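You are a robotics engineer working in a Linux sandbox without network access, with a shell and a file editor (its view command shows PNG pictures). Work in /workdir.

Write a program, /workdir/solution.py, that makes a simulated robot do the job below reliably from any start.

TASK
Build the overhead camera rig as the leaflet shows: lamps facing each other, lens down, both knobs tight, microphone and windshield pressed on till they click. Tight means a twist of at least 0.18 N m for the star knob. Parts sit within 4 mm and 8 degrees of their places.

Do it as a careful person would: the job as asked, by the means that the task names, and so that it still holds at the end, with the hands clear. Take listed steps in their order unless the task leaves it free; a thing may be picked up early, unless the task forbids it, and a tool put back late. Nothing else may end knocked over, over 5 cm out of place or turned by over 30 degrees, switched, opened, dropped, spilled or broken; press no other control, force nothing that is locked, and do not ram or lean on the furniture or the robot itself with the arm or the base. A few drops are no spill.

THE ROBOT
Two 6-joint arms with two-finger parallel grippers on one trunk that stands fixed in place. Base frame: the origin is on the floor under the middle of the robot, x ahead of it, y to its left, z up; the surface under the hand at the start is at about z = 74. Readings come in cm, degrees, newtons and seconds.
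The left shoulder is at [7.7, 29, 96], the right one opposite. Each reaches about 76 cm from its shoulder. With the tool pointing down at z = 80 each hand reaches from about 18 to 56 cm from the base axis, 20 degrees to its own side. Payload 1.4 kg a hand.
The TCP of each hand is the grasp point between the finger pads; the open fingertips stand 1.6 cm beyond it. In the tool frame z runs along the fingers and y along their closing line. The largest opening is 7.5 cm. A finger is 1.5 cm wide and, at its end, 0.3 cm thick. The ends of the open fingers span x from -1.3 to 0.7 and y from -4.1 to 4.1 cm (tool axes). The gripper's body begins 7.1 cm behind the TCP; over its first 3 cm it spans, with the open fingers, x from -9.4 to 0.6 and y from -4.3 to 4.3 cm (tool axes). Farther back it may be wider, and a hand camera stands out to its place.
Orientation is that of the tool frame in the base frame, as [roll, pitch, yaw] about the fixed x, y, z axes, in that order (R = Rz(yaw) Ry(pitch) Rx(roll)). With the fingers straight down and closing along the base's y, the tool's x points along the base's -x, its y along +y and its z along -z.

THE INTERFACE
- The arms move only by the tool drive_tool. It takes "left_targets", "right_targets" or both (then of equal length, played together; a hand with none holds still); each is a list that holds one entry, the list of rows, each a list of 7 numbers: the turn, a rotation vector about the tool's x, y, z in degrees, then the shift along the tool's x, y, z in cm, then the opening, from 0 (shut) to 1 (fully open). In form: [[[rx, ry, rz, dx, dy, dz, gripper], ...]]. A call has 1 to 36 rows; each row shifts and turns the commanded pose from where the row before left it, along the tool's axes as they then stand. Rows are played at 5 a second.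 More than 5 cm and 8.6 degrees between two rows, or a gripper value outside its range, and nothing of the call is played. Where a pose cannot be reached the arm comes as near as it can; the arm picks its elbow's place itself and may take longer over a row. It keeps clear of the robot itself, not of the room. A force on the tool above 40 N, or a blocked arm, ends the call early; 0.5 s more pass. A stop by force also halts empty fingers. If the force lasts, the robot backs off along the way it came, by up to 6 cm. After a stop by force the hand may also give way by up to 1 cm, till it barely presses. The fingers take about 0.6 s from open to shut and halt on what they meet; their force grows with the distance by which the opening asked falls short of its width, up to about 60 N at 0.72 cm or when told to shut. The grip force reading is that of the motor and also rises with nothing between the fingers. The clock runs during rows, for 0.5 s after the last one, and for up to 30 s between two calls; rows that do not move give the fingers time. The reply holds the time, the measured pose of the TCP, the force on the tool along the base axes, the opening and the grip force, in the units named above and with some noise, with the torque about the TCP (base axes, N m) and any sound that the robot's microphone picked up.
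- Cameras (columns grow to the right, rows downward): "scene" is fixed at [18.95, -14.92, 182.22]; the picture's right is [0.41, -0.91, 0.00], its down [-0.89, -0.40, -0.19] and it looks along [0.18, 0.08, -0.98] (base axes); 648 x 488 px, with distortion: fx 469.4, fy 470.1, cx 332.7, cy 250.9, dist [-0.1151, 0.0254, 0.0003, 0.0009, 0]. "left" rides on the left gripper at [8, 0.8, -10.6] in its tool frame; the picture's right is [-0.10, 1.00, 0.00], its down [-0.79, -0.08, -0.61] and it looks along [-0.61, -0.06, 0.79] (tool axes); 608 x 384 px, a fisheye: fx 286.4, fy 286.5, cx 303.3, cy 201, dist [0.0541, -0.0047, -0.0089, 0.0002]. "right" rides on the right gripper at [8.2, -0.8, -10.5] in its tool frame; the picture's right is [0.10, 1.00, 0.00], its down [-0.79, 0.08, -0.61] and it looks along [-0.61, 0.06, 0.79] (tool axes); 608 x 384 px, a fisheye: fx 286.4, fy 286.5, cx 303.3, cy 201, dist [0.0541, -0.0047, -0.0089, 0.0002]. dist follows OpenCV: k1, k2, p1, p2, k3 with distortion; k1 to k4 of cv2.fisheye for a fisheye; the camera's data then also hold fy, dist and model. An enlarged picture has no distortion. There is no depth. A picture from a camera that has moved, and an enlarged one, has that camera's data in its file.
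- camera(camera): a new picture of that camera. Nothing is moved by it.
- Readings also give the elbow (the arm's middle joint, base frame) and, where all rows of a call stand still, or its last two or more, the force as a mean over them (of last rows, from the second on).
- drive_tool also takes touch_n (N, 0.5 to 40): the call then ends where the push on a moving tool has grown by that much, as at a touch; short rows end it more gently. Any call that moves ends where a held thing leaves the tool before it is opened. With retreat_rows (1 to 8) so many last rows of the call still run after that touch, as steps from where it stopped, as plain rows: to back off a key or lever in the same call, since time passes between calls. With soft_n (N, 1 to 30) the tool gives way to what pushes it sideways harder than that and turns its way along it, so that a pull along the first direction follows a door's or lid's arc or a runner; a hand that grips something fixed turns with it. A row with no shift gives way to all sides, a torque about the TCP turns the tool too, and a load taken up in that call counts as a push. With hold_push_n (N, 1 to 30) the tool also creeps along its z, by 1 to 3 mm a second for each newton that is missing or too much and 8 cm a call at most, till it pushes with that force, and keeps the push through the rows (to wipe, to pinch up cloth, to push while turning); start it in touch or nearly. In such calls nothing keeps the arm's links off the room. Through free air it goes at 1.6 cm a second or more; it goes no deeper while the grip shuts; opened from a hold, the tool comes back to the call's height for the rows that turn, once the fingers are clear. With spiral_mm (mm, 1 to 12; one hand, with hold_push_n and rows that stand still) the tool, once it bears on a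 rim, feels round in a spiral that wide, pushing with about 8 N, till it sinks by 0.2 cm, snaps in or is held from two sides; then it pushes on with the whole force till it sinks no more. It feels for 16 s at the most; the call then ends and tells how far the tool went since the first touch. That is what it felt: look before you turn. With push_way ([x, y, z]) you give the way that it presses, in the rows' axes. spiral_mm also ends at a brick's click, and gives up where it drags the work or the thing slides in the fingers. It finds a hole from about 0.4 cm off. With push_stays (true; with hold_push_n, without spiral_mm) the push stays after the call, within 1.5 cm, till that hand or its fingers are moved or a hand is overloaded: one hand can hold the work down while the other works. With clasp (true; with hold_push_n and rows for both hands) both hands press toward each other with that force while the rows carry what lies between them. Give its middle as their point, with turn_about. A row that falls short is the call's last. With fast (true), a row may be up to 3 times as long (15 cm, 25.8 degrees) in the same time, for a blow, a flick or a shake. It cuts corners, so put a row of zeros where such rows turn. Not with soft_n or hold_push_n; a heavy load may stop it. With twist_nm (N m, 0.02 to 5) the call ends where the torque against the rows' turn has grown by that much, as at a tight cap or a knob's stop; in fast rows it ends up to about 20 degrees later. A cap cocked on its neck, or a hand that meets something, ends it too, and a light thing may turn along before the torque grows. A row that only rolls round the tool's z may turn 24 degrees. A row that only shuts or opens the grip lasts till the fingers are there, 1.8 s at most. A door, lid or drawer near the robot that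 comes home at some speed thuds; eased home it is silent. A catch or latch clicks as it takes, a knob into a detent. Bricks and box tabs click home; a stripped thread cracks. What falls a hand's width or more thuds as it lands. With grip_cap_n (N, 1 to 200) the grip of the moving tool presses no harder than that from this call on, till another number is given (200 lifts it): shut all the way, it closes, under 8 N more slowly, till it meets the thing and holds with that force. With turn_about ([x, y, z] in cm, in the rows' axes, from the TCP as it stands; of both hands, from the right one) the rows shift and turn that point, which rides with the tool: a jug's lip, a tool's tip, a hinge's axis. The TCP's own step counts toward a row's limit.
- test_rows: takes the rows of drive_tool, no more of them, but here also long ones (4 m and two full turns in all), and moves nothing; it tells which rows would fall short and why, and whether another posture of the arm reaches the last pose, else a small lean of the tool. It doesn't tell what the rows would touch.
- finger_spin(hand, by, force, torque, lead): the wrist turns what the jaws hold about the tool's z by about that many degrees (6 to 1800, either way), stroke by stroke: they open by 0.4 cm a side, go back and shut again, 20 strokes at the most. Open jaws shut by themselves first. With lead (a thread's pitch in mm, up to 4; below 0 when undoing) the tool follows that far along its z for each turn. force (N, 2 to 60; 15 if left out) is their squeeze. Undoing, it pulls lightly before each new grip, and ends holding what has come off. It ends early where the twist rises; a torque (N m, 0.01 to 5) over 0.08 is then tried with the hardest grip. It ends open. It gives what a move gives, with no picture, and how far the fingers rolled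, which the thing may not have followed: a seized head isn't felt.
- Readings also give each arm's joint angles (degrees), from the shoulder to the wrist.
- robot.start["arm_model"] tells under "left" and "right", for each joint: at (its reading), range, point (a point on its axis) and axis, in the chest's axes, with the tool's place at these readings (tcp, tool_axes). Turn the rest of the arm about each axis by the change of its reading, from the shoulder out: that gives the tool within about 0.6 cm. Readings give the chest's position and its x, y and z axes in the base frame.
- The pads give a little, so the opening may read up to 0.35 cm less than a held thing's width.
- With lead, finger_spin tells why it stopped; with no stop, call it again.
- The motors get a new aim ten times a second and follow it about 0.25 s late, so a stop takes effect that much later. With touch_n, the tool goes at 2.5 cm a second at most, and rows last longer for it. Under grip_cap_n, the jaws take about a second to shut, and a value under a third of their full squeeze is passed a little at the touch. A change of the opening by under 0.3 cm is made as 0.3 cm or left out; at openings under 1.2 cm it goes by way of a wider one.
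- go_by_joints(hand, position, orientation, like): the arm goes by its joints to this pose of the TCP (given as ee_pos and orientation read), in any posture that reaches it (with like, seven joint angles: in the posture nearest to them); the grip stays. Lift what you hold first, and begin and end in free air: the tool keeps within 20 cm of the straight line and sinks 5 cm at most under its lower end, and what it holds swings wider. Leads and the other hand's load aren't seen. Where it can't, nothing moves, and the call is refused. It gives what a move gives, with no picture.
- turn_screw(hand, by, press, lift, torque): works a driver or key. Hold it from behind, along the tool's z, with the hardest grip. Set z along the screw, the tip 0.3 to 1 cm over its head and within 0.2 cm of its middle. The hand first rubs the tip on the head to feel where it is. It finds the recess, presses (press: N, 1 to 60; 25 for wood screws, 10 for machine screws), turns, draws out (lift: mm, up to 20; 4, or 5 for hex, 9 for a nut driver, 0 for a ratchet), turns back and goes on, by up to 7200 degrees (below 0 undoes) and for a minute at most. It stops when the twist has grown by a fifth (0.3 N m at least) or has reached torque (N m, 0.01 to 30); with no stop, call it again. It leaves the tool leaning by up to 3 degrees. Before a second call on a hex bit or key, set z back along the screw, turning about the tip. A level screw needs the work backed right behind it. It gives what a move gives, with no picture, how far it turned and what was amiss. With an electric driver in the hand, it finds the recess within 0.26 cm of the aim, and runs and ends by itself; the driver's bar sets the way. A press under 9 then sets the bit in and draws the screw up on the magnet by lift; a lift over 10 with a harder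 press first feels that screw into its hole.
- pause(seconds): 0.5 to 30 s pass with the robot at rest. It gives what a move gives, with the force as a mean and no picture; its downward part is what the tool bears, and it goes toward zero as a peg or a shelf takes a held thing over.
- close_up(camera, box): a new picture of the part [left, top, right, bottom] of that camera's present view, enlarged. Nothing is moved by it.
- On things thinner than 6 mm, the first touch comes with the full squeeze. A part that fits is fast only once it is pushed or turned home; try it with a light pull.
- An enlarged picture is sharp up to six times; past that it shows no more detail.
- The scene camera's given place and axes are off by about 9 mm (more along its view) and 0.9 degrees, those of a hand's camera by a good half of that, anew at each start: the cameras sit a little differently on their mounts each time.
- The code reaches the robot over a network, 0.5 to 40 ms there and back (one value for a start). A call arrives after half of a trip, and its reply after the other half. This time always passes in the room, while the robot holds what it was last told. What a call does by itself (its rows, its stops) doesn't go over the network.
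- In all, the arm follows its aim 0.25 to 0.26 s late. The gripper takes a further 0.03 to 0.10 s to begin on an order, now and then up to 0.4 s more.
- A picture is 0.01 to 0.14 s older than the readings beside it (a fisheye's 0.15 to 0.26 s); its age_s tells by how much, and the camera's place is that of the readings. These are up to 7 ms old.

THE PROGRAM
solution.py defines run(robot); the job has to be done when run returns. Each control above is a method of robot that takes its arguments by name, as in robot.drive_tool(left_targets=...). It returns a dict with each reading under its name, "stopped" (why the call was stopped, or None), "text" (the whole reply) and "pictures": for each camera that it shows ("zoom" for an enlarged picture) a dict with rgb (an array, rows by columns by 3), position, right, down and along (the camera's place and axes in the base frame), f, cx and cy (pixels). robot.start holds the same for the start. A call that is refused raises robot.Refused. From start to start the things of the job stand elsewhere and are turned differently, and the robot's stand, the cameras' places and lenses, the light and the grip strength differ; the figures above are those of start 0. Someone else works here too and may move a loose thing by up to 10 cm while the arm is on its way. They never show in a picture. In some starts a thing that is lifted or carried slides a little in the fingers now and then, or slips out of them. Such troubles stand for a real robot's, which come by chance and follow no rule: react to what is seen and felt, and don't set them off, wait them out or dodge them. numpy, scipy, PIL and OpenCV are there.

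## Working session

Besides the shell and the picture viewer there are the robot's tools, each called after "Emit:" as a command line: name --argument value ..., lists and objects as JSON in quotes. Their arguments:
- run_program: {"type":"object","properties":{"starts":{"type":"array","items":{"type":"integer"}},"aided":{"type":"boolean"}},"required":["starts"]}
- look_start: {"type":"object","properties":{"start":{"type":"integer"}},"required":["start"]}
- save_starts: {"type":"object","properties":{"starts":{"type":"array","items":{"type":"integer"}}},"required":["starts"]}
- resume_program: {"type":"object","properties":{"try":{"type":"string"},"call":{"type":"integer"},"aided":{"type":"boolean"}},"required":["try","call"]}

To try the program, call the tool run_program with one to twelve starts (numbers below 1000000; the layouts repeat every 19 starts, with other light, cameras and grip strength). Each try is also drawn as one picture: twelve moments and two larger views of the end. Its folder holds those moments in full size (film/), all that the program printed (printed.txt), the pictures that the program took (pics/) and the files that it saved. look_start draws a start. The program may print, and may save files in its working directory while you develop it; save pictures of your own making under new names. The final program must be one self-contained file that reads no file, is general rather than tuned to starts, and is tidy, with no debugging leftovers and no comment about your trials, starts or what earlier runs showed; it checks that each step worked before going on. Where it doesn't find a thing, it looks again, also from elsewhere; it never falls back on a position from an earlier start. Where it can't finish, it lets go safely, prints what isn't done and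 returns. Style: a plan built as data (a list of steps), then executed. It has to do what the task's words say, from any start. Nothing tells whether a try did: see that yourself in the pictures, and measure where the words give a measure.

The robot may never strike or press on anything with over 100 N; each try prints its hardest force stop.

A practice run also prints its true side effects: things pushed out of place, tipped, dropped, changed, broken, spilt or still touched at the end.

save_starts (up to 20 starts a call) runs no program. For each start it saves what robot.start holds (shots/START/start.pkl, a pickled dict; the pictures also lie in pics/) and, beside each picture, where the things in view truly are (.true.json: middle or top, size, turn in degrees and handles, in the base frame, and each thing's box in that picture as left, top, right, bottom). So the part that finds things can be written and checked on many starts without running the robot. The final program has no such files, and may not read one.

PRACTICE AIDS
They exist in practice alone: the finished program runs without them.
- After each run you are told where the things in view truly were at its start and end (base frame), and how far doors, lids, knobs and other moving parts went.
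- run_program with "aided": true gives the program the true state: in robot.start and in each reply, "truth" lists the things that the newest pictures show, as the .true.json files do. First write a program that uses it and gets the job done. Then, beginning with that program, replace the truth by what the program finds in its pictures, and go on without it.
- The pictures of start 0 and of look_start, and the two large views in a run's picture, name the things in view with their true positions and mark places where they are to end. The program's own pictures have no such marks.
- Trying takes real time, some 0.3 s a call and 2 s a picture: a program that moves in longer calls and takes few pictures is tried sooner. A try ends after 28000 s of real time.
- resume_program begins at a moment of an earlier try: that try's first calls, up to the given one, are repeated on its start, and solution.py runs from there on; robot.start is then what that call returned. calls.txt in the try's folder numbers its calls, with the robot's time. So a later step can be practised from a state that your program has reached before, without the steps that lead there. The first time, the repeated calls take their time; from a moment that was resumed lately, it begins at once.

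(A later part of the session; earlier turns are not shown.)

View /workdir/tmp/m0.png

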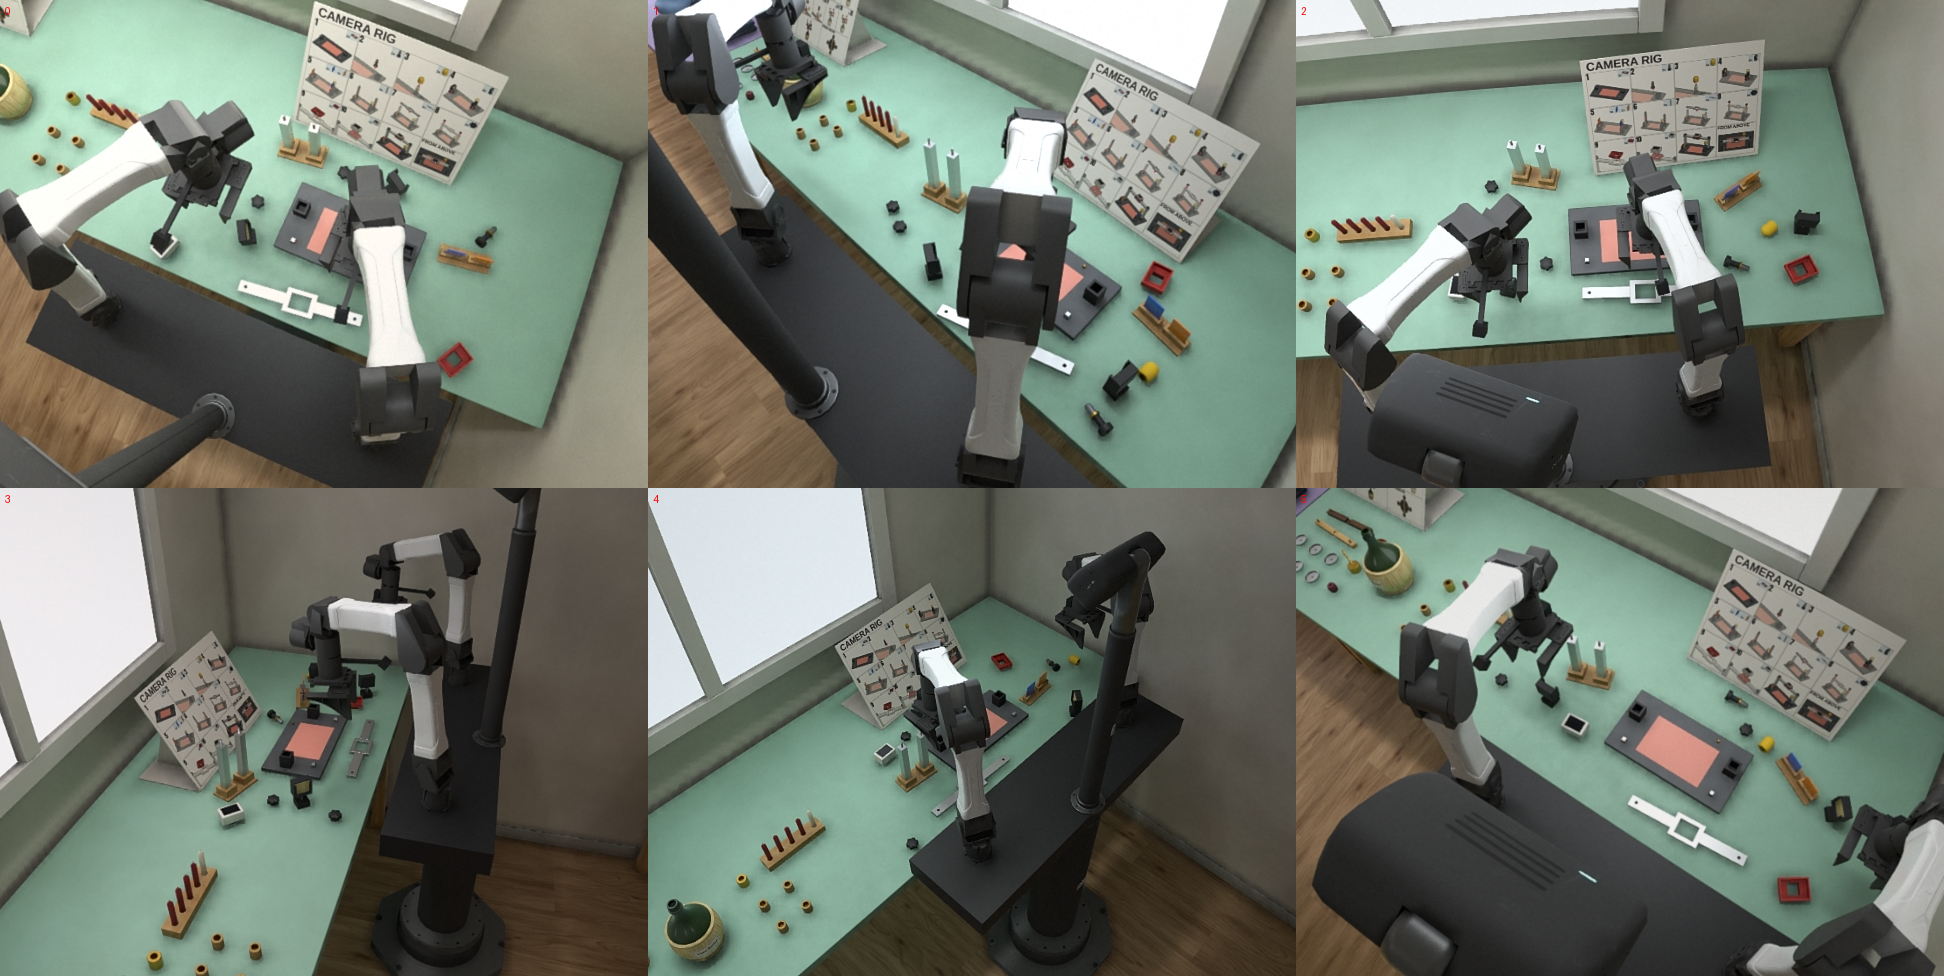

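View /workdir/tmp/m6.png

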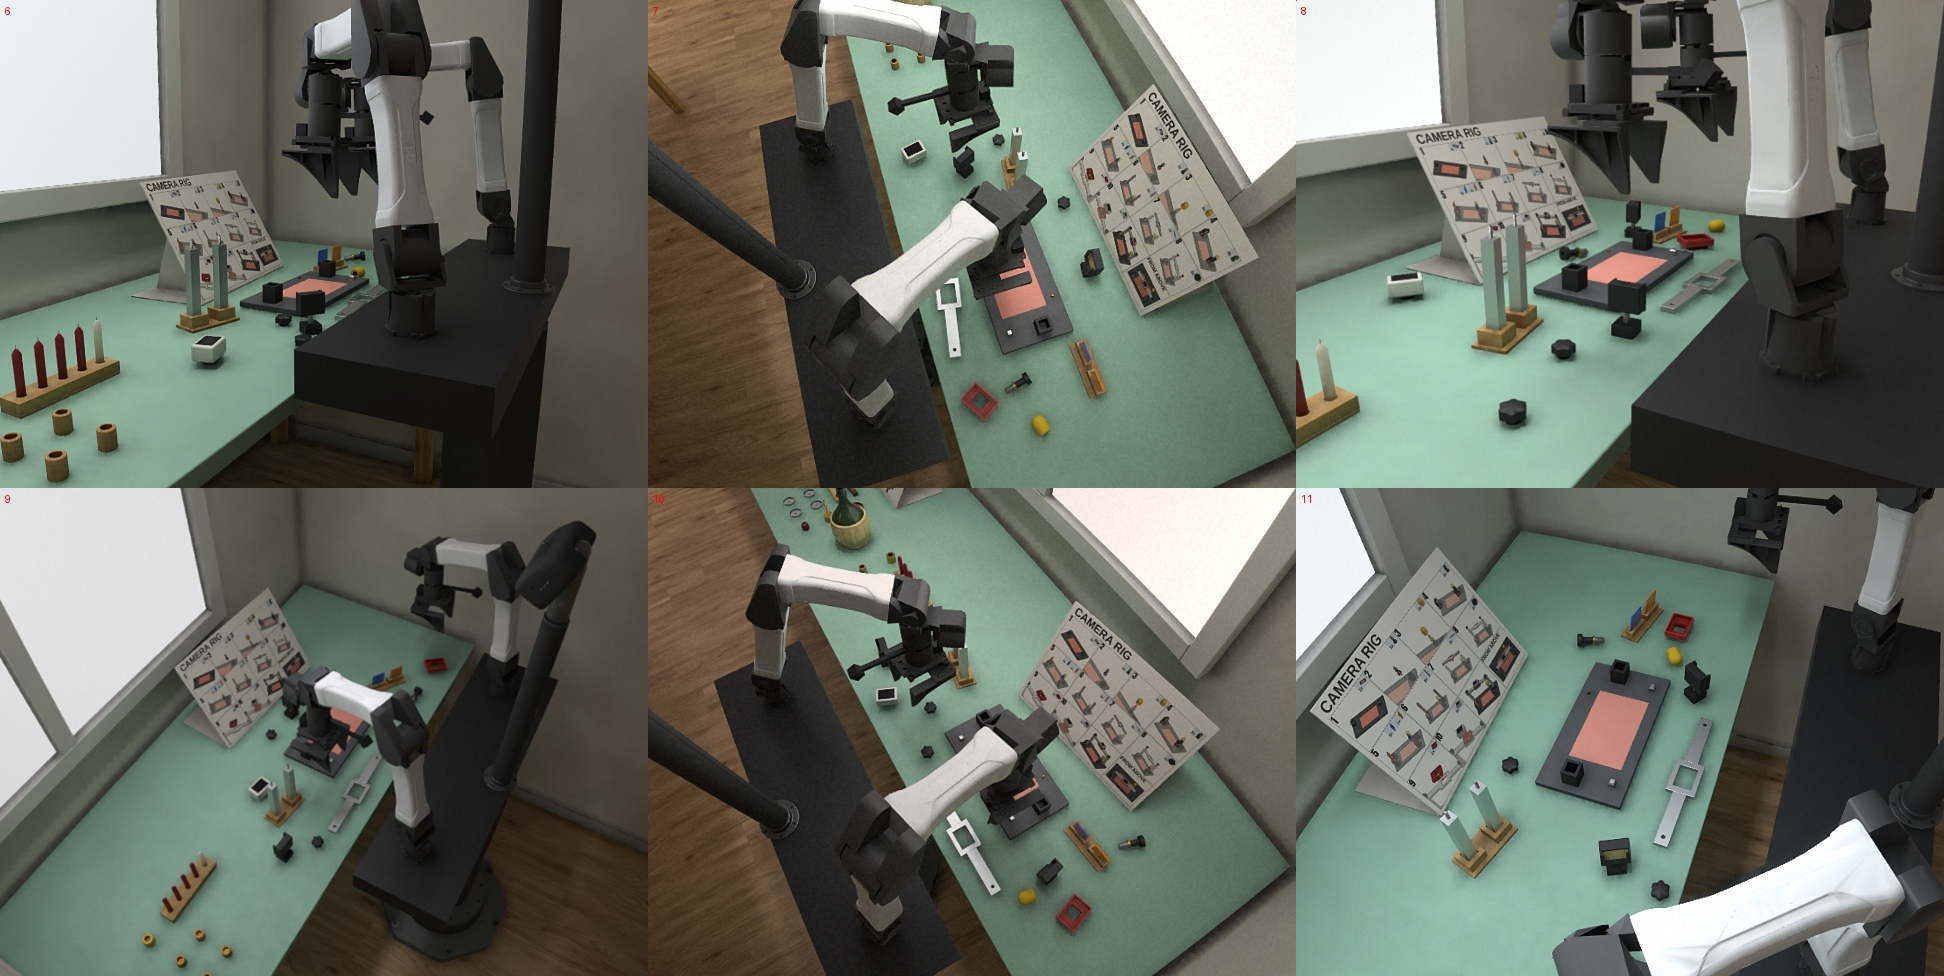

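View /workdir/tmp/m12.png

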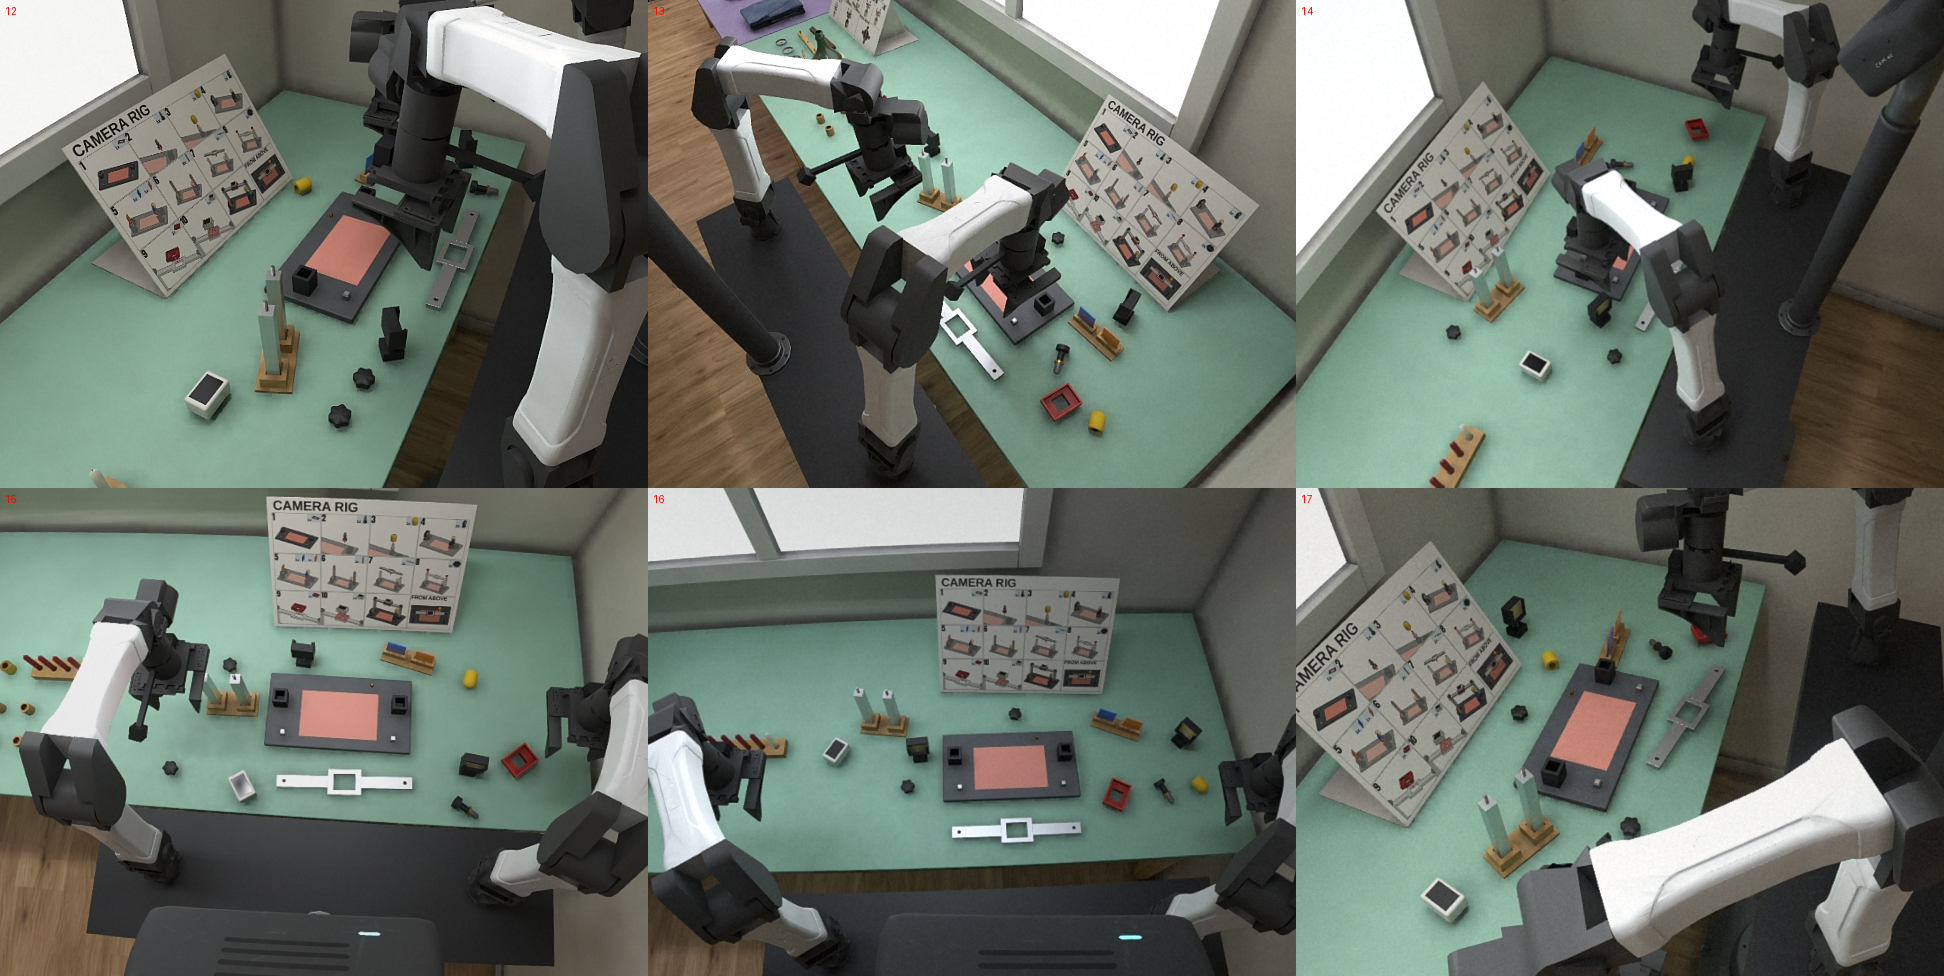

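```bash
cd /workdir && cat > tmp/truth.py <<'EOF'
import json, glob
def truth(s):
    out=[]
    for c in ['scene','left','right']:
        for t in json.load(open(f'/workdir/shots/{s}/pics/000_{c}.true.json'))['things']:
            if not any(o['name']==t['name'] and o['centre']==t['centre'] for o in out): out.append(t)
    return out
EOF
python3 - <<'EOF'
import sys; sys.path.insert(0,'/workdir/tmp')
from truth import truth
from collections import defaultdict
D=defaultdict(list)
for s in range(19):
    for t in truth(s): D[t['name']].append((s,t))
for n,l in D.items():
    print(n, set(tuple(t['size']) for s,t in l), set(tuple(t['foot_top_z']) for s,t in l), set(t['tilt'] for s,t in l))
    print('   ', ' '.join(f"{s}:({t['centre'][0]:.0f},{t['centre'][1]:.0f},{t['yaw']:.0f})" for s,t in l))
EOF
```

```text
square post {(2.0, 2.0, 16.8)} {(74.6, 91.4)} {0}
    0:(57,11,-84) 0:(58,5,-84) 1:(47,29,-80) 1:(48,22,-80) 2:(66,6,-103) 2:(64,-0,-103) 3:(60,26,-111) 3:(58,20,-111) 4:(42,22,-94) 4:(41,16,-94) 5:(46,37,-72) 5:(48,30,-72) 6:(55,15,-106) 6:(53,9,-106) 7:(51,18,-99) 7:(50,11,-99) 8:(48,22,-80) 8:(49,16,-80) 9:(45,34,-97) 9:(44,27,-97) 10:(52,24,-102) 10:(51,17,-102) 11:(64,27,-106) 11:(62,21,-106) 12:(44,20,-68) 12:(47,14,-68) 13:(46,25,-63) 13:(49,19,-63) 14:(60,18,-104) 14:(58,12,-104) 15:(42,26,-89) 15:(42,20,-89) 16:(59,28,-98) 16:(58,21,-98) 17:(56,23,-117) 17:(52,17,-117) 18:(55,18,-70) 18:(57,12,-70)
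video lamp {(5.0, 3.4, 8.0)} {(74.0, 82.0)} {0}
    0:(33,11,32) 0:(57,-16,56) 1:(30,10,59) 1:(36,-34,171) 2:(36,10,73) 2:(46,-61,79) 3:(40,25,-140) 3:(36,-33,31) 4:(57,4,111) 4:(23,-34,137) 5:(35,38,88) 5:(48,-34,-146) 6:(34,7,51) 6:(34,-37,-128) 7:(39,21,-152) 7:(59,-14,-99) 8:(34,10,3) 8:(57,-36,-74) 9:(37,42,86) 9:(62,0,-11) 10:(35,34,-102) 10:(41,-38,-169) 11:(40,20,-154) 11:(37,-21,-36) 12:(30,7,-55) 12:(35,-51,-58) 13:(56,40,96) 13:(62,-31,-163) 14:(35,11,-110) 14:(32,-33,35) 15:(54,8,85) 15:(31,-30,-98) 16:(50,16,-85) 16:(52,-49,-143) 17:(38,20,-24) 17:(77,-28,-99) 18:(36,17,-2) 18:(71,-18,-33)
orange filter {(4.2, 0.3, 5.8)} {(74.6, 80.4)} {3}
    0:(48,-41,-82) 1:(52,-36,-99) 2:(58,-50,-59) 3:(56,-29,-72) 4:(39,-35,-86) 5:(49,-26,-119) 6:(53,-44,-98) 7:(50,-39,-90) 8:(49,-43,-97) 9:(40,-29,-124) 10:(53,-41,-84) 11:(54,-41,-102) 12:(51,-43,-101) 13:(54,-34,-84) 14:(59,-37,-91) 15:(55,-19,-105) 16:(55,-36,-113) 17:(56,-33,-86) 18:(54,-39,-101)
blue filter {(4.2, 0.3, 5.8)} {(74.6, 80.4)} {3}
    0:(47,-34,-82) 1:(53,-30,-99) 2:(55,-45,-59) 3:(54,-23,-72) 4:(38,-29,-86) 5:(52,-21,-119) 6:(54,-38,-98) 7:(50,-32,-90) 8:(50,-36,-97) 9:(43,-23,-124) 10:(53,-34,-84) 11:(55,-34,-102) 12:(52,-36,-101) 13:(53,-27,-84) 14:(60,-30,-91) 15:(56,-13,-105) 16:(58,-30,-113) 17:(55,-27,-86) 18:(56,-32,-101)
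cross bar {(29.2, 5.6, 1.0)} {(74.0, 75.0)} {0}
    0:(23,-6,-83) 1:(29,-12,107) 2:(33,-22,87) 3:(31,-3,-88) 4:(27,10,88) 5:(26,-8,-86) 6:(33,-17,-86) 7:(26,-10,-100) 8:(31,-14,86) 9:(30,16,-89) 10:(29,-21,-90) 11:(34,-0,-92) 12:(28,-19,-88) 13:(31,-11,-88) 14:(25,-5,-95) 15:(26,-3,-87) 16:(31,-7,90) 17:(36,-16,79) 18:(42,-5,-93)
camera cradle {(6.7, 4.9, 2.4)} {(74.0, 76.4)} {0}
    0:(25,-43,150) 1:(62,-26,-170) 2:(35,-59,109) 3:(39,-26,-169) 4:(56,-35,-20) 5:(27,-34,123) 6:(34,-49,127) 7:(25,-35,122) 8:(41,-35,-133) 9:(31,-40,-142) 10:(41,-48,-163) 11:(46,-38,-91) 12:(41,-37,71) 13:(38,-37,175) 14:(35,-53,127) 15:(33,-41,-52) 16:(38,-30,-28) 17:(37,-39,32) 18:(52,-48,-84)
little camera {(5.8, 4.0, 3.8)} {(74.0, 77.8)} {0}
    0:(23,28,-18) 1:(60,17,9) 2:(37,21,-10) 3:(55,36,44) 4:(53,21,-87) 5:(32,28,-84) 6:(41,28,-75) 7:(28,29,-168) 8:(73,17,51) 9:(54,29,81) 10:(30,22,156) 11:(35,37,61) 12:(50,28,-91) 13:(29,14,116) 14:(43,27,174) 15:(23,18,-147) 16:(51,36,148) 17:(60,33,-16) 18:(53,34,-77)
star knob {(3.2, 2.8, 2.0)} {(74.0, 76.0)} {0}
    0:(41,13,179) 0:(56,-3,31) 1:(33,25,110) 1:(36,32,-144) 2:(62,14,118) 2:(41,1,154) 3:(30,28,-80) 3:(47,27,-112) 4:(25,36,-148) 4:(55,11,33) 5:(33,52,-44) 5:(55,-7,73) 6:(31,14,35) 6:(40,6,-168) 7:(50,26,-58) 7:(60,4,-135) 8:(35,36,-85) 8:(38,21,3) 9:(62,11,121) 9:(31,35,8) 10:(32,2,177) 10:(38,13,-111) 11:(32,22,133) 11:(66,8,143) 12:(32,14,105) 12:(32,22,130) 13:(64,-6,13) 13:(60,2,-67) 14:(29,18,5) 14:(64,27,104) 15:(26,35,-115) 15:(51,25,-148) 16:(60,-8,-133) 16:(42,18,12) 17:(38,12,101) 17:(66,-6,-80) 18:(48,25,85) 18:(47,19,-96)
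microphone {(2.8, 2.8, 6.0)} {(73.4, 76.9), (73.2, 77.1)} {97}
    0:(55,-41,-25) 1:(29,-35,74) 2:(38,-44,-113) 3:(60,-11,148) 4:(43,-46,-18) 5:(61,-2,-88) 6:(52,-55,34) 7:(34,-34,-167) 8:(60,-16,-113) 9:(31,-25,142) 10:(62,-42,160) 11:(64,-28,-155) 12:(28,-42,-166) 13:(44,-30,-144) 14:(49,-33,-155) 15:(22,-29,-121) 16:(38,-42,-152) 17:(46,-32,-40) 18:(43,-35,-78)
windshield {(3.0, 3.0, 3.8)} {(74.0, 77.0)} {90}
    0:(25,-28,-116) 1:(43,-37,-9) 2:(46,-53,123) 3:(57,-40,-92) 4:(39,-53,2) 5:(54,-13,-10) 6:(43,-37,-96) 7:(36,-43,105) 8:(41,-49,62) 9:(62,-9,176) 10:(34,-40,173) 11:(44,-28,125) 12:(64,-26,-113) 13:(41,-44,34) 14:(33,-41,-85) 15:(51,-30,166) 16:(39,-51,-148) 17:(66,-21,-49) 18:(70,-29,-34)
rig base {(32.0, 17.0, 5.4)} {(74.0, 79.4)} {0}
    0:(42,-11,-90) 1:(46,-6,-90) 2:(46,-21,-90) 3:(46,-1,-90) 4:(42,-6,-90) 6:(46,-16,-90) 7:(42,-11,-90) 8:(46,-11,-90) 9:(46,-1,-90) 10:(46,-11,-90) 12:(46,-11,-90) 13:(46,-6,-90) 14:(42,-11,-90) 15:(42,-1,-90) 17:(52,-6,-90) 18:(56,-11,-90)
filter block {(12.4, 4.4, 2.2)} {(74.0, 76.2)} {0}
    0:(48,-37,-82) 2:(57,-47,-59) 3:(56,-26,-72) 4:(39,-32,-86) 5:(51,-24,-119) 6:(54,-41,-98) 8:(50,-40,-97) 9:(42,-26,-124) 10:(53,-37,-84) 11:(55,-38,-102) 12:(52,-39,-101) 13:(54,-30,-84) 14:(60,-34,-91) 18:(55,-36,-101)
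post block {(11.6, 5.6, 2.8)} {(74.0, 76.8)} {0}
    0:(57,8,-84) 3:(59,23,-111) 4:(41,19,-94) 5:(47,34,-72) 6:(54,12,-106) 7:(51,15,-99) 8:(49,19,-80) 9:(45,30,-97) 10:(52,20,-102) 12:(45,17,-68) 13:(47,22,-63) 14:(59,15,-104) 15:(42,23,-89) 18:(56,15,-70)
cork candle holder {(2.4, 2.4, 2.8)} {(74.0, 76.8)} {0}
    1:(35,66,-90) 11:(40,66,-90) 11:(48,66,-90) 16:(35,66,-90) 17:(40,66,-90) 17:(48,66,-90)
white candle {(1.3, 1.3, 8.5)} {(74.5, 83.0)} {0}
    1:(53,51,-90) 2:(53,36,-90) 5:(48,61,-90) 7:(48,46,-90) 15:(48,56,-90) 16:(53,51,-90)
red candle {(1.3, 1.3, 8.5)} {(74.5, 83.0)} {0}
    16:(53,54,-90)
```

```bash
cd /workdir && cat > solution.py <<'EOF'
import numpy as np, time
def show(tag,r,t0):
    print('==',tag, 'real %.2f'%(time.time()-t0), 'pics', list(r.get('pictures',{})), 'stopped', r['stopped'])
    print(r['text'])
def brief(tag,r,t0):
    print(tag,'real %.2f'%(time.time()-t0), r['time_s'], r['right_ee_pos'], r['right_orientation'], r['right_force'], r['right_joint angles'], list(r.get('pictures',{})))
def run(robot):
    t0=time.time()
    r=robot.drive_tool(right_targets=[[[0,0,0,0,0,0,1]]]); show('zero',r,t0); print(list(r.keys()))
    for i in range(3):
        t0=time.time(); r=robot.drive_tool(right_targets=[[[0,0,0,0,0,0,1]]]); brief('zero',r,t0)
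    for i in range(10):
        t0=time.time(); r=robot.drive_tool(right_targets=[[[0,0,0,0,0.1,0,1]]]); brief('y+.1',r,t0)
    for i in range(10):
        t0=time.time(); r=robot.drive_tool(right_targets=[[[0,0,0,0,0,0.1,1]]]); brief('z+.1',r,t0)
    for i in range(10):
        t0=time.time(); r=robot.drive_tool(right_targets=[[[0,0,0,0,0,-0.1,1]]]); brief('z-.1',r,t0)
    t0=time.time(); r=robot.drive_tool(right_targets=[[[0,0,0,-2,0,0,1]]*5]); brief('x-10',r,t0)
    t0=time.time(); r=robot.pause(seconds=1); show('pause',r,t0)
    t0=time.time(); r=robot.drive_tool(right_targets=[[[0,0,0,2,0,0,1]]*5]); brief('x+10',r,t0)
    t0=time.time(); r=robot.drive_tool(right_targets=[[[0,0,0,0,0,0,1]]*36]); brief('36 zero',r,t0)
    t0=time.time(); r=robot.test_rows(right_targets=[[[0,0,0,-60,0,0,1]]]); show('test',r,t0); print(list(r.keys()))
    t0=time.time(); r=robot.go_by_joints(hand='right',position=[40,-25,95],orientation=[180,0,180]); show('gbj',r,t0)
    t0=time.time(); r=robot.camera(camera='right'); show('cam',r,t0); print({k:(v if k!='rgb' else v.shape) for k,v in r['pictures']['right'].items()}); print(list(r.keys()))
    t0=time.time(); r=robot.close_up(camera='right',box=[250,100,350,200]); show('cu',r,t0); print({k:(v if k!='rgb' else v.shape) for k,v in r['pictures']['zoom'].items()})
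    t0=time.time(); r=robot.close_up(camera='right',box=[0,0,608,384]); show('cu',r,t0); print({k:(v if k!='rgb' else v.shape) for k,v in r['pictures']['zoom'].items()})
    t0=time.time(); r=robot.close_up(camera='right',box=[100,0,300,130]); show('cu',r,t0); print({k:(v if k!='rgb' else v.shape) for k,v in r['pictures']['zoom'].items()})
    t0=time.time(); x=np.random.rand(1000,1000); 
    for i in range(5): x@x
    print('matmul',time.time()-t0); import os; print(os.cpu_count(), os.getcwd())
EOF
```

```text
(no output)
```

Emit:
run_program --starts '[0]'

```text
start 0: the program ran to its end; ended at 37 s after 44 calls; force stops 0; side effects: none; picture: runs/003_start0/film.png
truly, at the start (base frame, cm): square post middle [57.0, 11.4, 83.0], turned -84.0 degrees; video lamp middle [32.7, 11.2, 78.0], turned 32.0 degrees; orange filter middle [48.1, -40.7, 77.5], turned -82.0 degrees; square post middle [57.7, 4.8, 83.0], turned -84.0 degrees; video lamp middle [56.9, -16.0, 78.0], turned 56.0 degrees; blue filter middle [47.2, -34.2, 77.5], turned -82.0 degrees; cross bar middle [23.4, -6.0, 74.5], turned -83.0 degrees; camera cradle middle [25.1, -43.1, 75.2], turned 150.0 degrees; little camera middle [23.2, 28.0, 75.9], turned -18.0 degrees; star knob middle [41.3, 12.7, 75.0], turned 179.0 degrees; star knob middle [56.0, -3.4, 75.0], turned 31.0 degrees; microphone middle [55.0, -40.6, 75.1], turned -25.0 degrees; windshield middle [25.3, -28.1, 75.5], turned -116.0 degrees; rig base middle [41.5, -11.0, 76.7], turned -90.0 degrees; filter block middle [47.8, -37.4, 75.1], turned -82.0 degrees; post block middle [57.4, 8.1, 75.4], turned -84.0 degrees
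truly, at the end (base frame, cm): square post middle [57.0, 11.4, 83.0], turned -84.0 degrees; video lamp middle [32.7, 11.2, 78.0], turned 32.0 degrees; orange filter middle [48.1, -40.7, 77.5], turned -82.0 degrees; square post middle [57.7, 4.8, 83.0], turned -84.0 degrees; video lamp middle [56.9, -16.0, 78.0], turned 56.0 degrees; blue filter middle [47.2, -34.2, 77.5], turned -82.0 degrees; cross bar middle [23.4, -6.0, 74.5], turned -83.0 degrees; camera cradle middle [25.1, -43.1, 75.2], turned 150.0 degrees; little camera middle [23.2, 28.0, 75.9], turned -18.0 degrees; star knob middle [41.3, 12.7, 75.0], turned 179.0 degrees; star knob middle [56.0, -3.4, 75.0], turned 31.0 degrees; microphone middle [55.0, -40.6, 75.1], turned -25.0 degrees; windshield middle [25.3, -28.1, 75.5], turned -116.0 degrees; rig base middle [41.5, -11.0, 76.7], turned -90.0 degrees; filter block middle [47.8, -37.4, 75.1], turned -82.0 degrees; post block middle [57.4, 8.1, 75.4], turned -84.0 degrees
]
== test real 0.43 pics [] stopped None
right hand would fall short: row 1 (row 1: joint 4 at its end (1 is at the shoulder); short by 47.0 cm and 0.0 degrees; no clear posture reaches the last pose from here)
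['stopped', 'text', 'right hand would fall short', 'pictures']
== gbj real 0.70 pics [] stopped None
time_s: 37.4
left_ee_pos: [30.34, 13.73, 100.37]
left_orientation: [-179.6, -0.1, 179.8]
left_force: [-0.8, 1.6, -0.1]
left_torque: [0.01, -0.02, -0.05]
left_finger_gap: 7.49
left_grasp_force: 0.1
left_joint angles: [29.4, 12.9, 0.0, 84.7, 82.2, 89.6, 29.2]
left_elbow: [12.91, 26.11, 121.7]
right_ee_pos: [40.14, -25.16, 95.01]
right_orientation: [179.9, 0.7, 179.5]
right_force: [-5.4, -1.4, -2.0]
right_torque: [-0.01, -0.07, -0.05]
right_finger_gap: 7.49
right_grasp_force: 0.0
right_joint angles: [7.1, 25.5, 0.0, 80.0, 73.9, 90.0, 7.6]
right_elbow: [19.21, -28.31, 119.8]
chest position: [0.01, -0.0, 96.0]
chest axes: [[1.0, 0.0, 0.0], [0.0, 1.0, 0.0], [0.0, 0.0, 1.0]]
== cam real 0.92 pics ['right'] stopped None
taken
{'position': array([ 31.86, -25.98, 105.35]), 'right': array([-0.0872,  0.9962,  0.0013]), 'down': array([0.7812, 0.0676, 0.6207]), 'along': array([ 0.6182,  0.0552, -0.7841]), 'f': 286.4, 'cx': 303.3, 'cy': 201.0, 'fy': 286.5, 'dist': array([ 0.0541, -0.0047, -0.0089,  0.0002]), 'model': 'fisheye', 'age_s': 0.225, 'rgb': (384, 608, 3)}
['stopped', 'text', 'taken', 'pictures']
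== cu real 0.72 pics ['zoom'] stopped None
5.81 times; it has an f, cx and cy of its own
{'position': array([ 31.86, -25.98, 105.35]), 'right': array([-0.0871,  0.9962,  0.0013]), 'down': array([0.7812, 0.0676, 0.6207]), 'along': array([ 0.6182,  0.0552, -0.7841]), 'f': 1663.6, 'cx': 324.3, 'cy': 613.8, 'age_s': 0.201, 'rgb': (608, 608, 3)}
== cu real 0.72 pics ['zoom'] stopped None
0.49 times; it has an f, cx and cy of its own
{'position': array([ 31.86, -25.98, 105.35]), 'right': array([-0.087 ,  0.9962,  0.0013]), 'down': array([0.7811, 0.0675, 0.6208]), 'along': array([ 0.6183,  0.0551, -0.784 ]), 'f': 141.7, 'cx': 303.8, 'cy': 303.8, 'age_s': 0.211, 'rgb': (608, 608, 3)}
== cu real 0.69 pics ['zoom'] stopped None
2.11 times; it has an f, cx and cy of its own
{'position': array([ 31.86, -25.98, 105.35]), 'right': array([-0.087 ,  0.9962,  0.0013]), 'down': array([0.7811, 0.0675, 0.6208]), 'along': array([ 0.6183,  0.055 , -0.784 ]), 'f': 604.8, 'cx': 614.8, 'cy': 684.0, 'age_s': 0.221, 'rgb': (608, 608, 3)}
matmul 0.1529099941253662
2 /workdir/runs/003_start0
```

```bash
cd /workdir && ls runs; cat $(ls -d runs/* | tail -1)/printed.txt
```

```text
002_start0
003_start0
== zero real 0.55 pics [] stopped None
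time_s: 0.7
left_ee_pos: [30.35, 13.74, 100.37]
left_orientation: [-179.5, -0.1, 179.8]
left_force: [-0.5, -0.1, 0.4]
left_mean force: [-0.02, -0.22, -0.1]
left_torque: [0.01, 0.02, 0.0]
left_finger_gap: 7.49
left_grasp_force: 0.1
left_joint angles: [29.3, 12.9, 0.0, 84.7, 82.2, 89.6, 29.2]
left_elbow: [12.91, 26.11, 121.7]
right_ee_pos: [30.45, -13.85, 96.13]
right_orientation: [179.7, 0.0, 179.9]
right_force: [0.5, 0.0, -0.2]
right_mean force: [-0.06, -0.04, -0.26]
right_torque: [0.0, 0.03, -0.02]
right_finger_gap: 7.49
right_grasp_force: 0.2
right_joint angles: [29.1, 12.7, 0.0, 94.6, 72.5, 89.7, 29.2]
right_elbow: [12.78, -26.19, 121.82]
right joints allow a turn about the tool's z of: [90.0, -150.0]
chest position: [0.01, -0.0, 96.0]
chest axes: [[1.0, 0.0, 0.0], [0.0, 1.0, 0.0], [0.0, 0.0, 1.0]]
['stopped', 'text', 'time_s', 'left_ee_pos', 'left_orientation', 'left_force', 'left_mean force', 'left_torque', 'left_finger_gap', 'left_grasp_force', 'left_joint angles', 'left_elbow', 'right_ee_pos', 'right_orientation', 'right_force', 'right_mean force', 'right_torque', 'right_finger_gap', 'right_grasp_force', 'right_joint angles', 'right_elbow', "right joints allow a turn about the tool's z of", 'chest position', 'chest axes', 'pictures']
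zero real 0.50 1.4 [30.45, -13.85, 96.13] [179.7, 0.0, 179.9] [0.6, 0.5, -0.2] [29.1, 12.7, 0.0, 94.6, 72.5, 89.7, 29.2] []
zero real 0.45 2.2 [30.45, -13.85, 96.13] [179.7, 0.0, 179.9] [0.1, 0.4, -0.2] [29.1, 12.7, 0.0, 94.6, 72.5, 89.7, 29.2] []
zero real 0.41 2.9 [30.45, -13.85, 96.13] [179.7, 0.0, 179.9] [-0.3, 0.4, 0.7] [29.1, 12.7, 0.0, 94.6, 72.5, 89.7, 29.2] []
y+.1 real 0.42 3.6 [30.43, -13.81, 96.13] [179.7, 0.0, 180.0] [0.0, -0.4, 1.0] [29.2, 12.7, 0.0, 94.6, 72.5, 89.7, 29.2] []
y+.1 real 0.43 4.3 [30.43, -13.68, 96.23] [179.6, 0.1, 180.0] [-1.6, -0.5, 0.7] [29.3, 12.8, 0.0, 94.4, 72.6, 89.7, 29.3] []
y+.1 real 0.39 5.0 [30.44, -13.68, 96.16] [179.6, 0.0, 180.0] [-1.0, -1.4, -0.5] [29.3, 12.9, 0.0, 94.4, 72.5, 89.7, 29.3] []
y+.1 real 0.43 5.7 [30.44, -13.58, 96.2] [179.6, 0.1, -179.9] [-2.0, -1.0, -0.6] [29.5, 12.9, 0.0, 94.3, 72.5, 89.7, 29.5] []
y+.1 real 0.86 6.4 [30.46, -13.48, 96.22] [179.5, 0.2, 180.0] [-2.1, -1.3, -1.0] [29.7, 12.9, 0.0, 94.1, 72.6, 89.7, 29.6] []
y+.1 real 0.45 7.1 [30.44, -13.35, 96.17] [179.6, 0.1, 180.0] [-1.3, -0.9, -1.2] [29.9, 13.2, 0.0, 94.0, 72.5, 89.7, 29.8] []
y+.1 real 0.44 7.8 [30.46, -13.23, 96.21] [179.6, 0.2, 180.0] [-1.0, -1.7, -0.1] [30.0, 13.3, 0.0, 93.8, 72.6, 89.7, 30.0] []
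y+.1 real 0.43 8.6 [30.5, -13.22, 96.12] [179.6, 0.1, 180.0] [-1.9, -0.8, -0.7] [30.0, 13.4, 0.0, 93.8, 72.5, 89.7, 30.0] []
y+.1 real 0.46 9.3 [30.49, -13.12, 96.15] [179.6, 0.1, 180.0] [-1.4, -1.9, -0.7] [30.2, 13.4, 0.0, 93.7, 72.6, 89.7, 30.2] []
y+.1 real 0.50 10.0 [30.42, -12.96, 96.15] [179.6, 0.1, 180.0] [-1.3, -2.1, 0.2] [30.4, 13.5, 0.0, 93.7, 72.5, 89.7, 30.5] []
z+.1 real 0.46 10.7 [30.43, -12.96, 96.15] [179.6, 0.2, 180.0] [-0.6, -0.5, 0.1] [30.4, 13.5, 0.0, 93.7, 72.5, 89.7, 30.4] []
z+.1 real 0.45 11.4 [30.45, -12.95, 96.14] [179.5, 0.2, 180.0] [1.0, 0.2, 0.9] [30.4, 13.5, 0.0, 93.7, 72.4, 89.7, 30.4] []
z+.1 real 0.74 12.1 [30.47, -12.94, 96.01] [179.5, 0.2, 180.0] [-0.4, -0.3, 0.7] [30.4, 13.6, 0.0, 93.8, 72.2, 89.7, 30.4] []
z+.1 real 0.39 12.8 [30.47, -12.94, 95.98] [179.5, 0.3, 180.0] [0.8, -0.6, 0.6] [30.4, 13.6, 0.0, 93.9, 72.1, 89.7, 30.4] []
z+.1 real 0.41 13.5 [30.52, -12.91, 95.83] [179.5, 0.2, 180.0] [-0.8, -0.1, 0.6] [30.4, 13.7, 0.0, 94.1, 71.8, 89.7, 30.4] []
z+.1 real 0.37 14.2 [30.46, -12.94, 95.67] [179.6, 0.1, -180.0] [0.6, -0.1, 1.6] [30.4, 13.7, 0.0, 94.5, 71.5, 89.7, 30.4] []
z+.1 real 0.36 15.0 [30.44, -12.95, 95.68] [179.6, 0.1, -180.0] [-0.1, 0.3, 0.8] [30.4, 13.7, 0.0, 94.5, 71.6, 89.7, 30.4] []
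z+.1 real 0.36 15.7 [30.51, -12.92, 95.61] [179.6, 0.2, -180.0] [0.5, -0.4, 1.1] [30.4, 13.8, 0.0, 94.5, 71.3, 89.7, 30.4] []
z+.1 real 0.44 16.4 [30.47, -12.93, 95.33] [179.6, 0.1, -180.0] [1.0, 0.1, 1.0] [30.4, 13.8, 0.0, 95.1, 70.8, 89.7, 30.4] []
z+.1 real 0.43 17.1 [30.45, -12.94, 95.18] [179.6, 0.1, -180.0] [1.4, -0.6, 1.6] [30.4, 13.8, 0.0, 95.4, 70.5, 89.7, 30.4] []
z-.1 real 0.77 17.8 [30.42, -12.99, 95.18] [179.7, -0.1, 180.0] [-0.7, -0.6, -1.9] [30.4, 13.9, 0.0, 95.4, 70.7, 89.7, 30.4] []
z-.1 real 0.44 18.5 [30.47, -12.94, 95.23] [179.6, 0.0, 180.0] [-1.2, -1.7, 0.0] [30.4, 13.9, 0.0, 95.2, 70.7, 89.7, 30.4] []
z-.1 real 0.43 19.2 [30.53, -12.79, 95.45] [179.6, 0.2, -180.0] [-1.9, -0.9, -0.5] [30.6, 13.9, 0.0, 94.7, 71.0, 89.7, 30.6] []
z-.1 real 0.45 19.9 [30.47, -12.82, 95.45] [179.6, 0.1, -180.0] [0.1, -0.8, -0.4] [30.6, 13.9, 0.0, 94.7, 71.2, 89.7, 30.6] []
z-.1 real 0.43 20.6 [30.43, -12.87, 95.59] [179.7, 0.0, -180.0] [-1.1, -1.1, -0.5] [30.6, 13.9, 0.0, 94.4, 71.5, 89.7, 30.6] []
z-.1 real 0.47 21.4 [30.45, -12.86, 95.66] [179.7, 0.0, -180.0] [-0.7, -0.9, -0.4] [30.5, 13.9, 0.0, 94.2, 71.7, 89.7, 30.5] []
z-.1 real 0.41 22.1 [30.43, -12.9, 95.72] [179.7, -0.1, -180.0] [-0.7, -0.4, -1.5] [30.5, 13.9, 0.0, 94.1, 72.0, 89.7, 30.5] []
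z-.1 real 0.44 22.8 [30.51, -12.91, 95.89] [179.7, 0.0, 179.9] [3.1, 2.4, 1.4] [30.4, 13.9, 0.0, 93.8, 72.1, 89.7, 30.5] []
z-.1 real 0.79 23.5 [30.46, -12.85, 95.95] [179.7, -0.1, -180.0] [2.2, 0.9, -1.3] [30.6, 13.9, 0.0, 93.6, 72.3, 89.7, 30.6] []
z-.1 real 0.50 24.2 [30.5, -12.88, 95.93] [179.7, 0.0, 179.9] [-1.1, 0.0, -0.8] [30.5, 13.9, 0.0, 93.6, 72.3, 89.7, 30.6] []
x-10 real 1.09 25.7 [40.48, -12.72, 96.11] [179.6, 0.3, 179.9] [-7.6, -2.8, -3.0] [23.9, 35.3, 0.0, 62.6, 81.7, 89.8, 24.0] []
== pause real 0.93 pics [] stopped None
time_s: 27.2
left_ee_pos: [30.35, 13.74, 100.37]
left_orientation: [-179.5, -0.1, 179.8]
left_force: [-0.4, -0.1, 0.2]
left_mean force: [-0.3, 0.06, 0.18]
left_torque: [0.02, 0.02, -0.01]
left_finger_gap: 7.49
left_grasp_force: 0.1
left_joint angles: [29.3, 12.9, 0.0, 84.7, 82.2, 89.6, 29.2]
left_elbow: [12.91, 26.11, 121.7]
right_ee_pos: [40.45, -12.73, 96.14]
right_orientation: [179.6, 0.3, 179.9]
right_force: [-2.9, -0.2, -1.6]
right_mean force: [-2.03, -0.61, -1.12]
right_torque: [0.02, -0.02, -0.01]
right_finger_gap: 7.49
right_grasp_force: 0.1
right_joint angles: [23.9, 35.2, 0.0, 62.6, 81.8, 89.8, 24.0]
right_elbow: [21.81, -23.02, 117.59]
chest position: [0.01, -0.0, 96.0]
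chest axes: [[1.0, 0.0, 0.0], [0.0, 1.0, 0.0], [0.0, 0.0, 1.0]]
x+10 real 0.93 28.7 [30.58, -12.95, 96.04] [179.9, -0.3, 179.9] [4.7, 1.7, 1.7] [30.3, 14.3, 0.0, 93.0, 73.0, 89.7, 30.4] []
36 zero real 4.61 36.4 [30.56, -12.98, 96.03] [179.9, -0.4, -180.0] [2.2, 1.1, 0.0] [30.3, 14.3, 0.0, 92.9, 73.0, 89.7, 30.3] []
== test real 0.43 pics [] stopped None
right hand would fall short: row 1 (row 1: joint 4 at its end (1 is at the shoulder); short by 47.0 cm and 0.0 degrees; no clear posture reaches the last pose from here)
['stopped', 'text', 'right hand would fall short', 'pictures']
== gbj real 0.70 pics [] stopped None
time_s: 37.4
left_ee_pos: [30.34, 13.73, 100.37]
left_orientation: [-179.6, -0.1, 179.8]
left_force: [-0.8, 1.6, -0.1]
left_torque: [0.01, -0.02, -0.05]
left_finger_gap: 7.49
left_grasp_force: 0.1
left_joint angles: [29.4, 12.9, 0.0, 84.7, 82.2, 89.6, 29.2]
left_elbow: [12.91, 26.11, 121.7]
right_ee_pos: [40.14, -25.16, 95.01]
right_orientation: [179.9, 0.7, 179.5]
right_force: [-5.4, -1.4, -2.0]
right_torque: [-0.01, -0.07, -0.05]
right_finger_gap: 7.49
right_grasp_force: 0.0
right_joint angles: [7.1, 25.5, 0.0, 80.0, 73.9, 90.0, 7.6]
right_elbow: [19.21, -28.31, 119.8]
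chest position: [0.01, -0.0, 96.0]
chest axes: [[1.0, 0.0, 0.0], [0.0, 1.0, 0.0], [0.0, 0.0, 1.0]]
== cam real 0.92 pics ['right'] stopped None
taken
{'position': array([ 31.86, -25.98, 105.35]), 'right': array([-0.0872,  0.9962,  0.0013]), 'down': array([0.7812, 0.0676, 0.6207]), 'along': array([ 0.6182,  0.0552, -0.7841]), 'f': 286.4, 'cx': 303.3, 'cy': 201.0, 'fy': 286.5, 'dist': array([ 0.0541, -0.0047, -0.0089,  0.0002]), 'model': 'fisheye', 'age_s': 0.225, 'rgb': (384, 608, 3)}
['stopped', 'text', 'taken', 'pictures']
== cu real 0.72 pics ['zoom'] stopped None
5.81 times; it has an f, cx and cy of its own
{'position': array([ 31.86, -25.98, 105.35]), 'right': array([-0.0871,  0.9962,  0.0013]), 'down': array([0.7812, 0.0676, 0.6207]), 'along': array([ 0.6182,  0.0552, -0.7841]), 'f': 1663.6, 'cx': 324.3, 'cy': 613.8, 'age_s': 0.201, 'rgb': (608, 608, 3)}
== cu real 0.72 pics ['zoom'] stopped None
0.49 times; it has an f, cx and cy of its own
{'position': array([ 31.86, -25.98, 105.35]), 'right': array([-0.087 ,  0.9962,  0.0013]), 'down': array([0.7811, 0.0675, 0.6208]), 'along': array([ 0.6183,  0.0551, -0.784 ]), 'f': 141.7, 'cx': 303.8, 'cy': 303.8, 'age_s': 0.211, 'rgb': (608, 608, 3)}
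== cu real 0.69 pics ['zoom'] stopped None
2.11 times; it has an f, cx and cy of its own
{'position': array([ 31.86, -25.98, 105.35]), 'right': array([-0.087 ,  0.9962,  0.0013]), 'down': array([0.7811, 0.0675, 0.6208]), 'along': array([ 0.6183,  0.055 , -0.784 ]), 'f': 604.8, 'cx': 614.8, 'cy': 684.0, 'age_s': 0.221, 'rgb': (608, 608, 3)}
matmul 0.1529099941253662
2 /workdir/runs/003_start0
```

```bash
cd /workdir && cat > tmp/kin0.py <<'EOF'
import pickle, numpy as np
from scipy.spatial.transform import Rotation as Rot
np.set_printoptions(precision=3,suppress=True,linewidth=160)
for s in [0,1,5,11]:
    d=pickle.load(open(f'/workdir/shots/{s}/start.pkl','rb'))
    for h in ['left','right']:
        m=d['arm_model'][h]
        P=np.array(m['point']);A=np.array(m['axis']);q=np.array(m['at'])
        tcp=np.array(m['tcp']);Rt=np.array(m['tool_axes']).T
        # back to a reference posture
        ref=np.array([0,0,0,90,0,90,0.])
        pts=list(P)+[tcp]; ax=list(A)+list(Rt.T)
        pts=np.array(pts);ax=np.array(ax)
        for j in range(7):
            if j==2: continue
            R=Rot.from_rotvec(ax[j]/np.linalg.norm(ax[j])*np.radians(ref[j]-q[j])).as_matrix()
            pts[j+1:]=(pts[j+1:]-pts[j])@R.T+pts[j]; ax[j+1:]=ax[j+1:]@R.T
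        if s==0: print(h); print(np.hstack([pts[:7],ax[:7]])); print(ax[7:])
        print(s,h,pts[7],pts[4],pts[5])
        p=d['pictures'][h]
        R=Rot.from_euler('xyz',d[h+'_orientation'],degrees=True).as_matrix()
        print('   cam',R.T@(np.array(p['position'])-d[h+'_ee_pos']),R.T@p['along'],R.T@p['right'],p['f'],p['cx'],p['cy'],p['dist'])
EOF
python3 tmp/kin0.py
```

```text
left
[[ 6.    30.    -4.09   0.     0.    -1.   ]
 [ 7.997 29.998  0.     0.     1.     0.   ]
 [ 7.997 29.998  0.     0.     0.     0.   ]
 [ 7.996 29.998 26.397  0.     1.     0.   ]
 [32.502 30.001 32.397  0.     1.    -0.   ]
 [39.901 29.996 36.351  0.    -0.     1.   ]
 [43.432 29.996 32.399 -1.     0.     0.   ]]
[[-0. -0. -1.]
 [ 0.  1. -0.]
 [ 1. -0. -0.]]
0 left [56.529 30.001 27.999] [32.502 30.001 32.397] [39.901 29.996 36.351]
   cam [  7.912   0.768 -10.622] [-0.608 -0.061  0.791] [-0.099  0.995 -0.   ] 286.4 303.3 201.0 [ 0.054 -0.005 -0.009  0.   ]
right
[[  6.    -30.     -4.09    0.      0.      1.   ]
 [  8.006 -29.995   0.      0.      1.      0.   ]
 [  8.006 -29.995   0.      0.      0.      0.   ]
 [  8.004 -29.995  26.398   0.      1.     -0.   ]
 [ 32.498 -30.003  32.394   0.      1.     -0.   ]
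 [ 39.899 -29.997  36.349   0.     -0.     -1.   ]
 [ 43.428 -30.005  32.396   1.      0.      0.   ]]
[[ 0.  0. -1.]
 [-0.  1.  0.]
 [ 1.  0.  0.]]
0 right [ 56.528 -30.002  27.995] [ 32.498 -30.003  32.394] [ 39.899 -29.997  36.349]
   cam [  8.18   -0.875 -10.435] [-0.609  0.059  0.791] [ 0.095  0.996 -0.001] 286.4 303.3 201.0 [ 0.054 -0.005 -0.009  0.   ]
1 left [56.54  30.001 27.993] [32.506 29.997 32.399] [39.903 29.999 36.337]
   cam [  7.906   0.803 -10.594] [-0.61  -0.058  0.79 ] [-0.098  0.995 -0.003] 286.4 303.3 201.0 [ 0.054 -0.005 -0.009  0.   ]
1 right [ 56.533 -30.006  27.995] [ 32.505 -29.999  32.402] [ 39.911 -30.001  36.345]
   cam [  7.966  -0.838 -10.604] [-0.611  0.06   0.79 ] [ 0.096  0.996 -0.001] 286.4 303.3 201.0 [ 0.054 -0.005 -0.009  0.   ]
5 left [56.529 29.998 27.992] [32.504 29.996 32.398] [39.905 30.004 36.343]
   cam [  7.622   0.784 -10.218] [-0.608 -0.06   0.792] [-0.097  0.995  0.   ] 286.4 303.3 201.0 [ 0.054 -0.005 -0.009  0.   ]
5 right [ 56.533 -30.004  27.995] [ 32.501 -29.999  32.396] [ 39.903 -30.     36.353]
   cam [  7.937  -0.803 -10.597] [-0.607  0.059  0.792] [ 0.097  0.995 -0.001] 286.4 303.3 201.0 [ 0.054 -0.005 -0.009  0.   ]
11 left [56.529 29.995 28.002] [32.499 29.999 32.403] [39.902 29.999 36.352]
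   cam [  7.925   0.846 -10.599] [-0.609 -0.062  0.79 ] [-0.099  0.995  0.002] 286.4 303.3 201.0 [ 0.054 -0.005 -0.009  0.   ]
11 right [ 56.535 -29.996  28.009] [ 32.501 -29.994  32.405] [ 39.908 -30.002  36.355]
   cam [  7.917  -0.881 -10.614] [-0.61   0.058  0.79 ] [0.097 0.995 0.001] 286.4 303.3 201.0 [ 0.054 -0.005 -0.009  0.   ]
```

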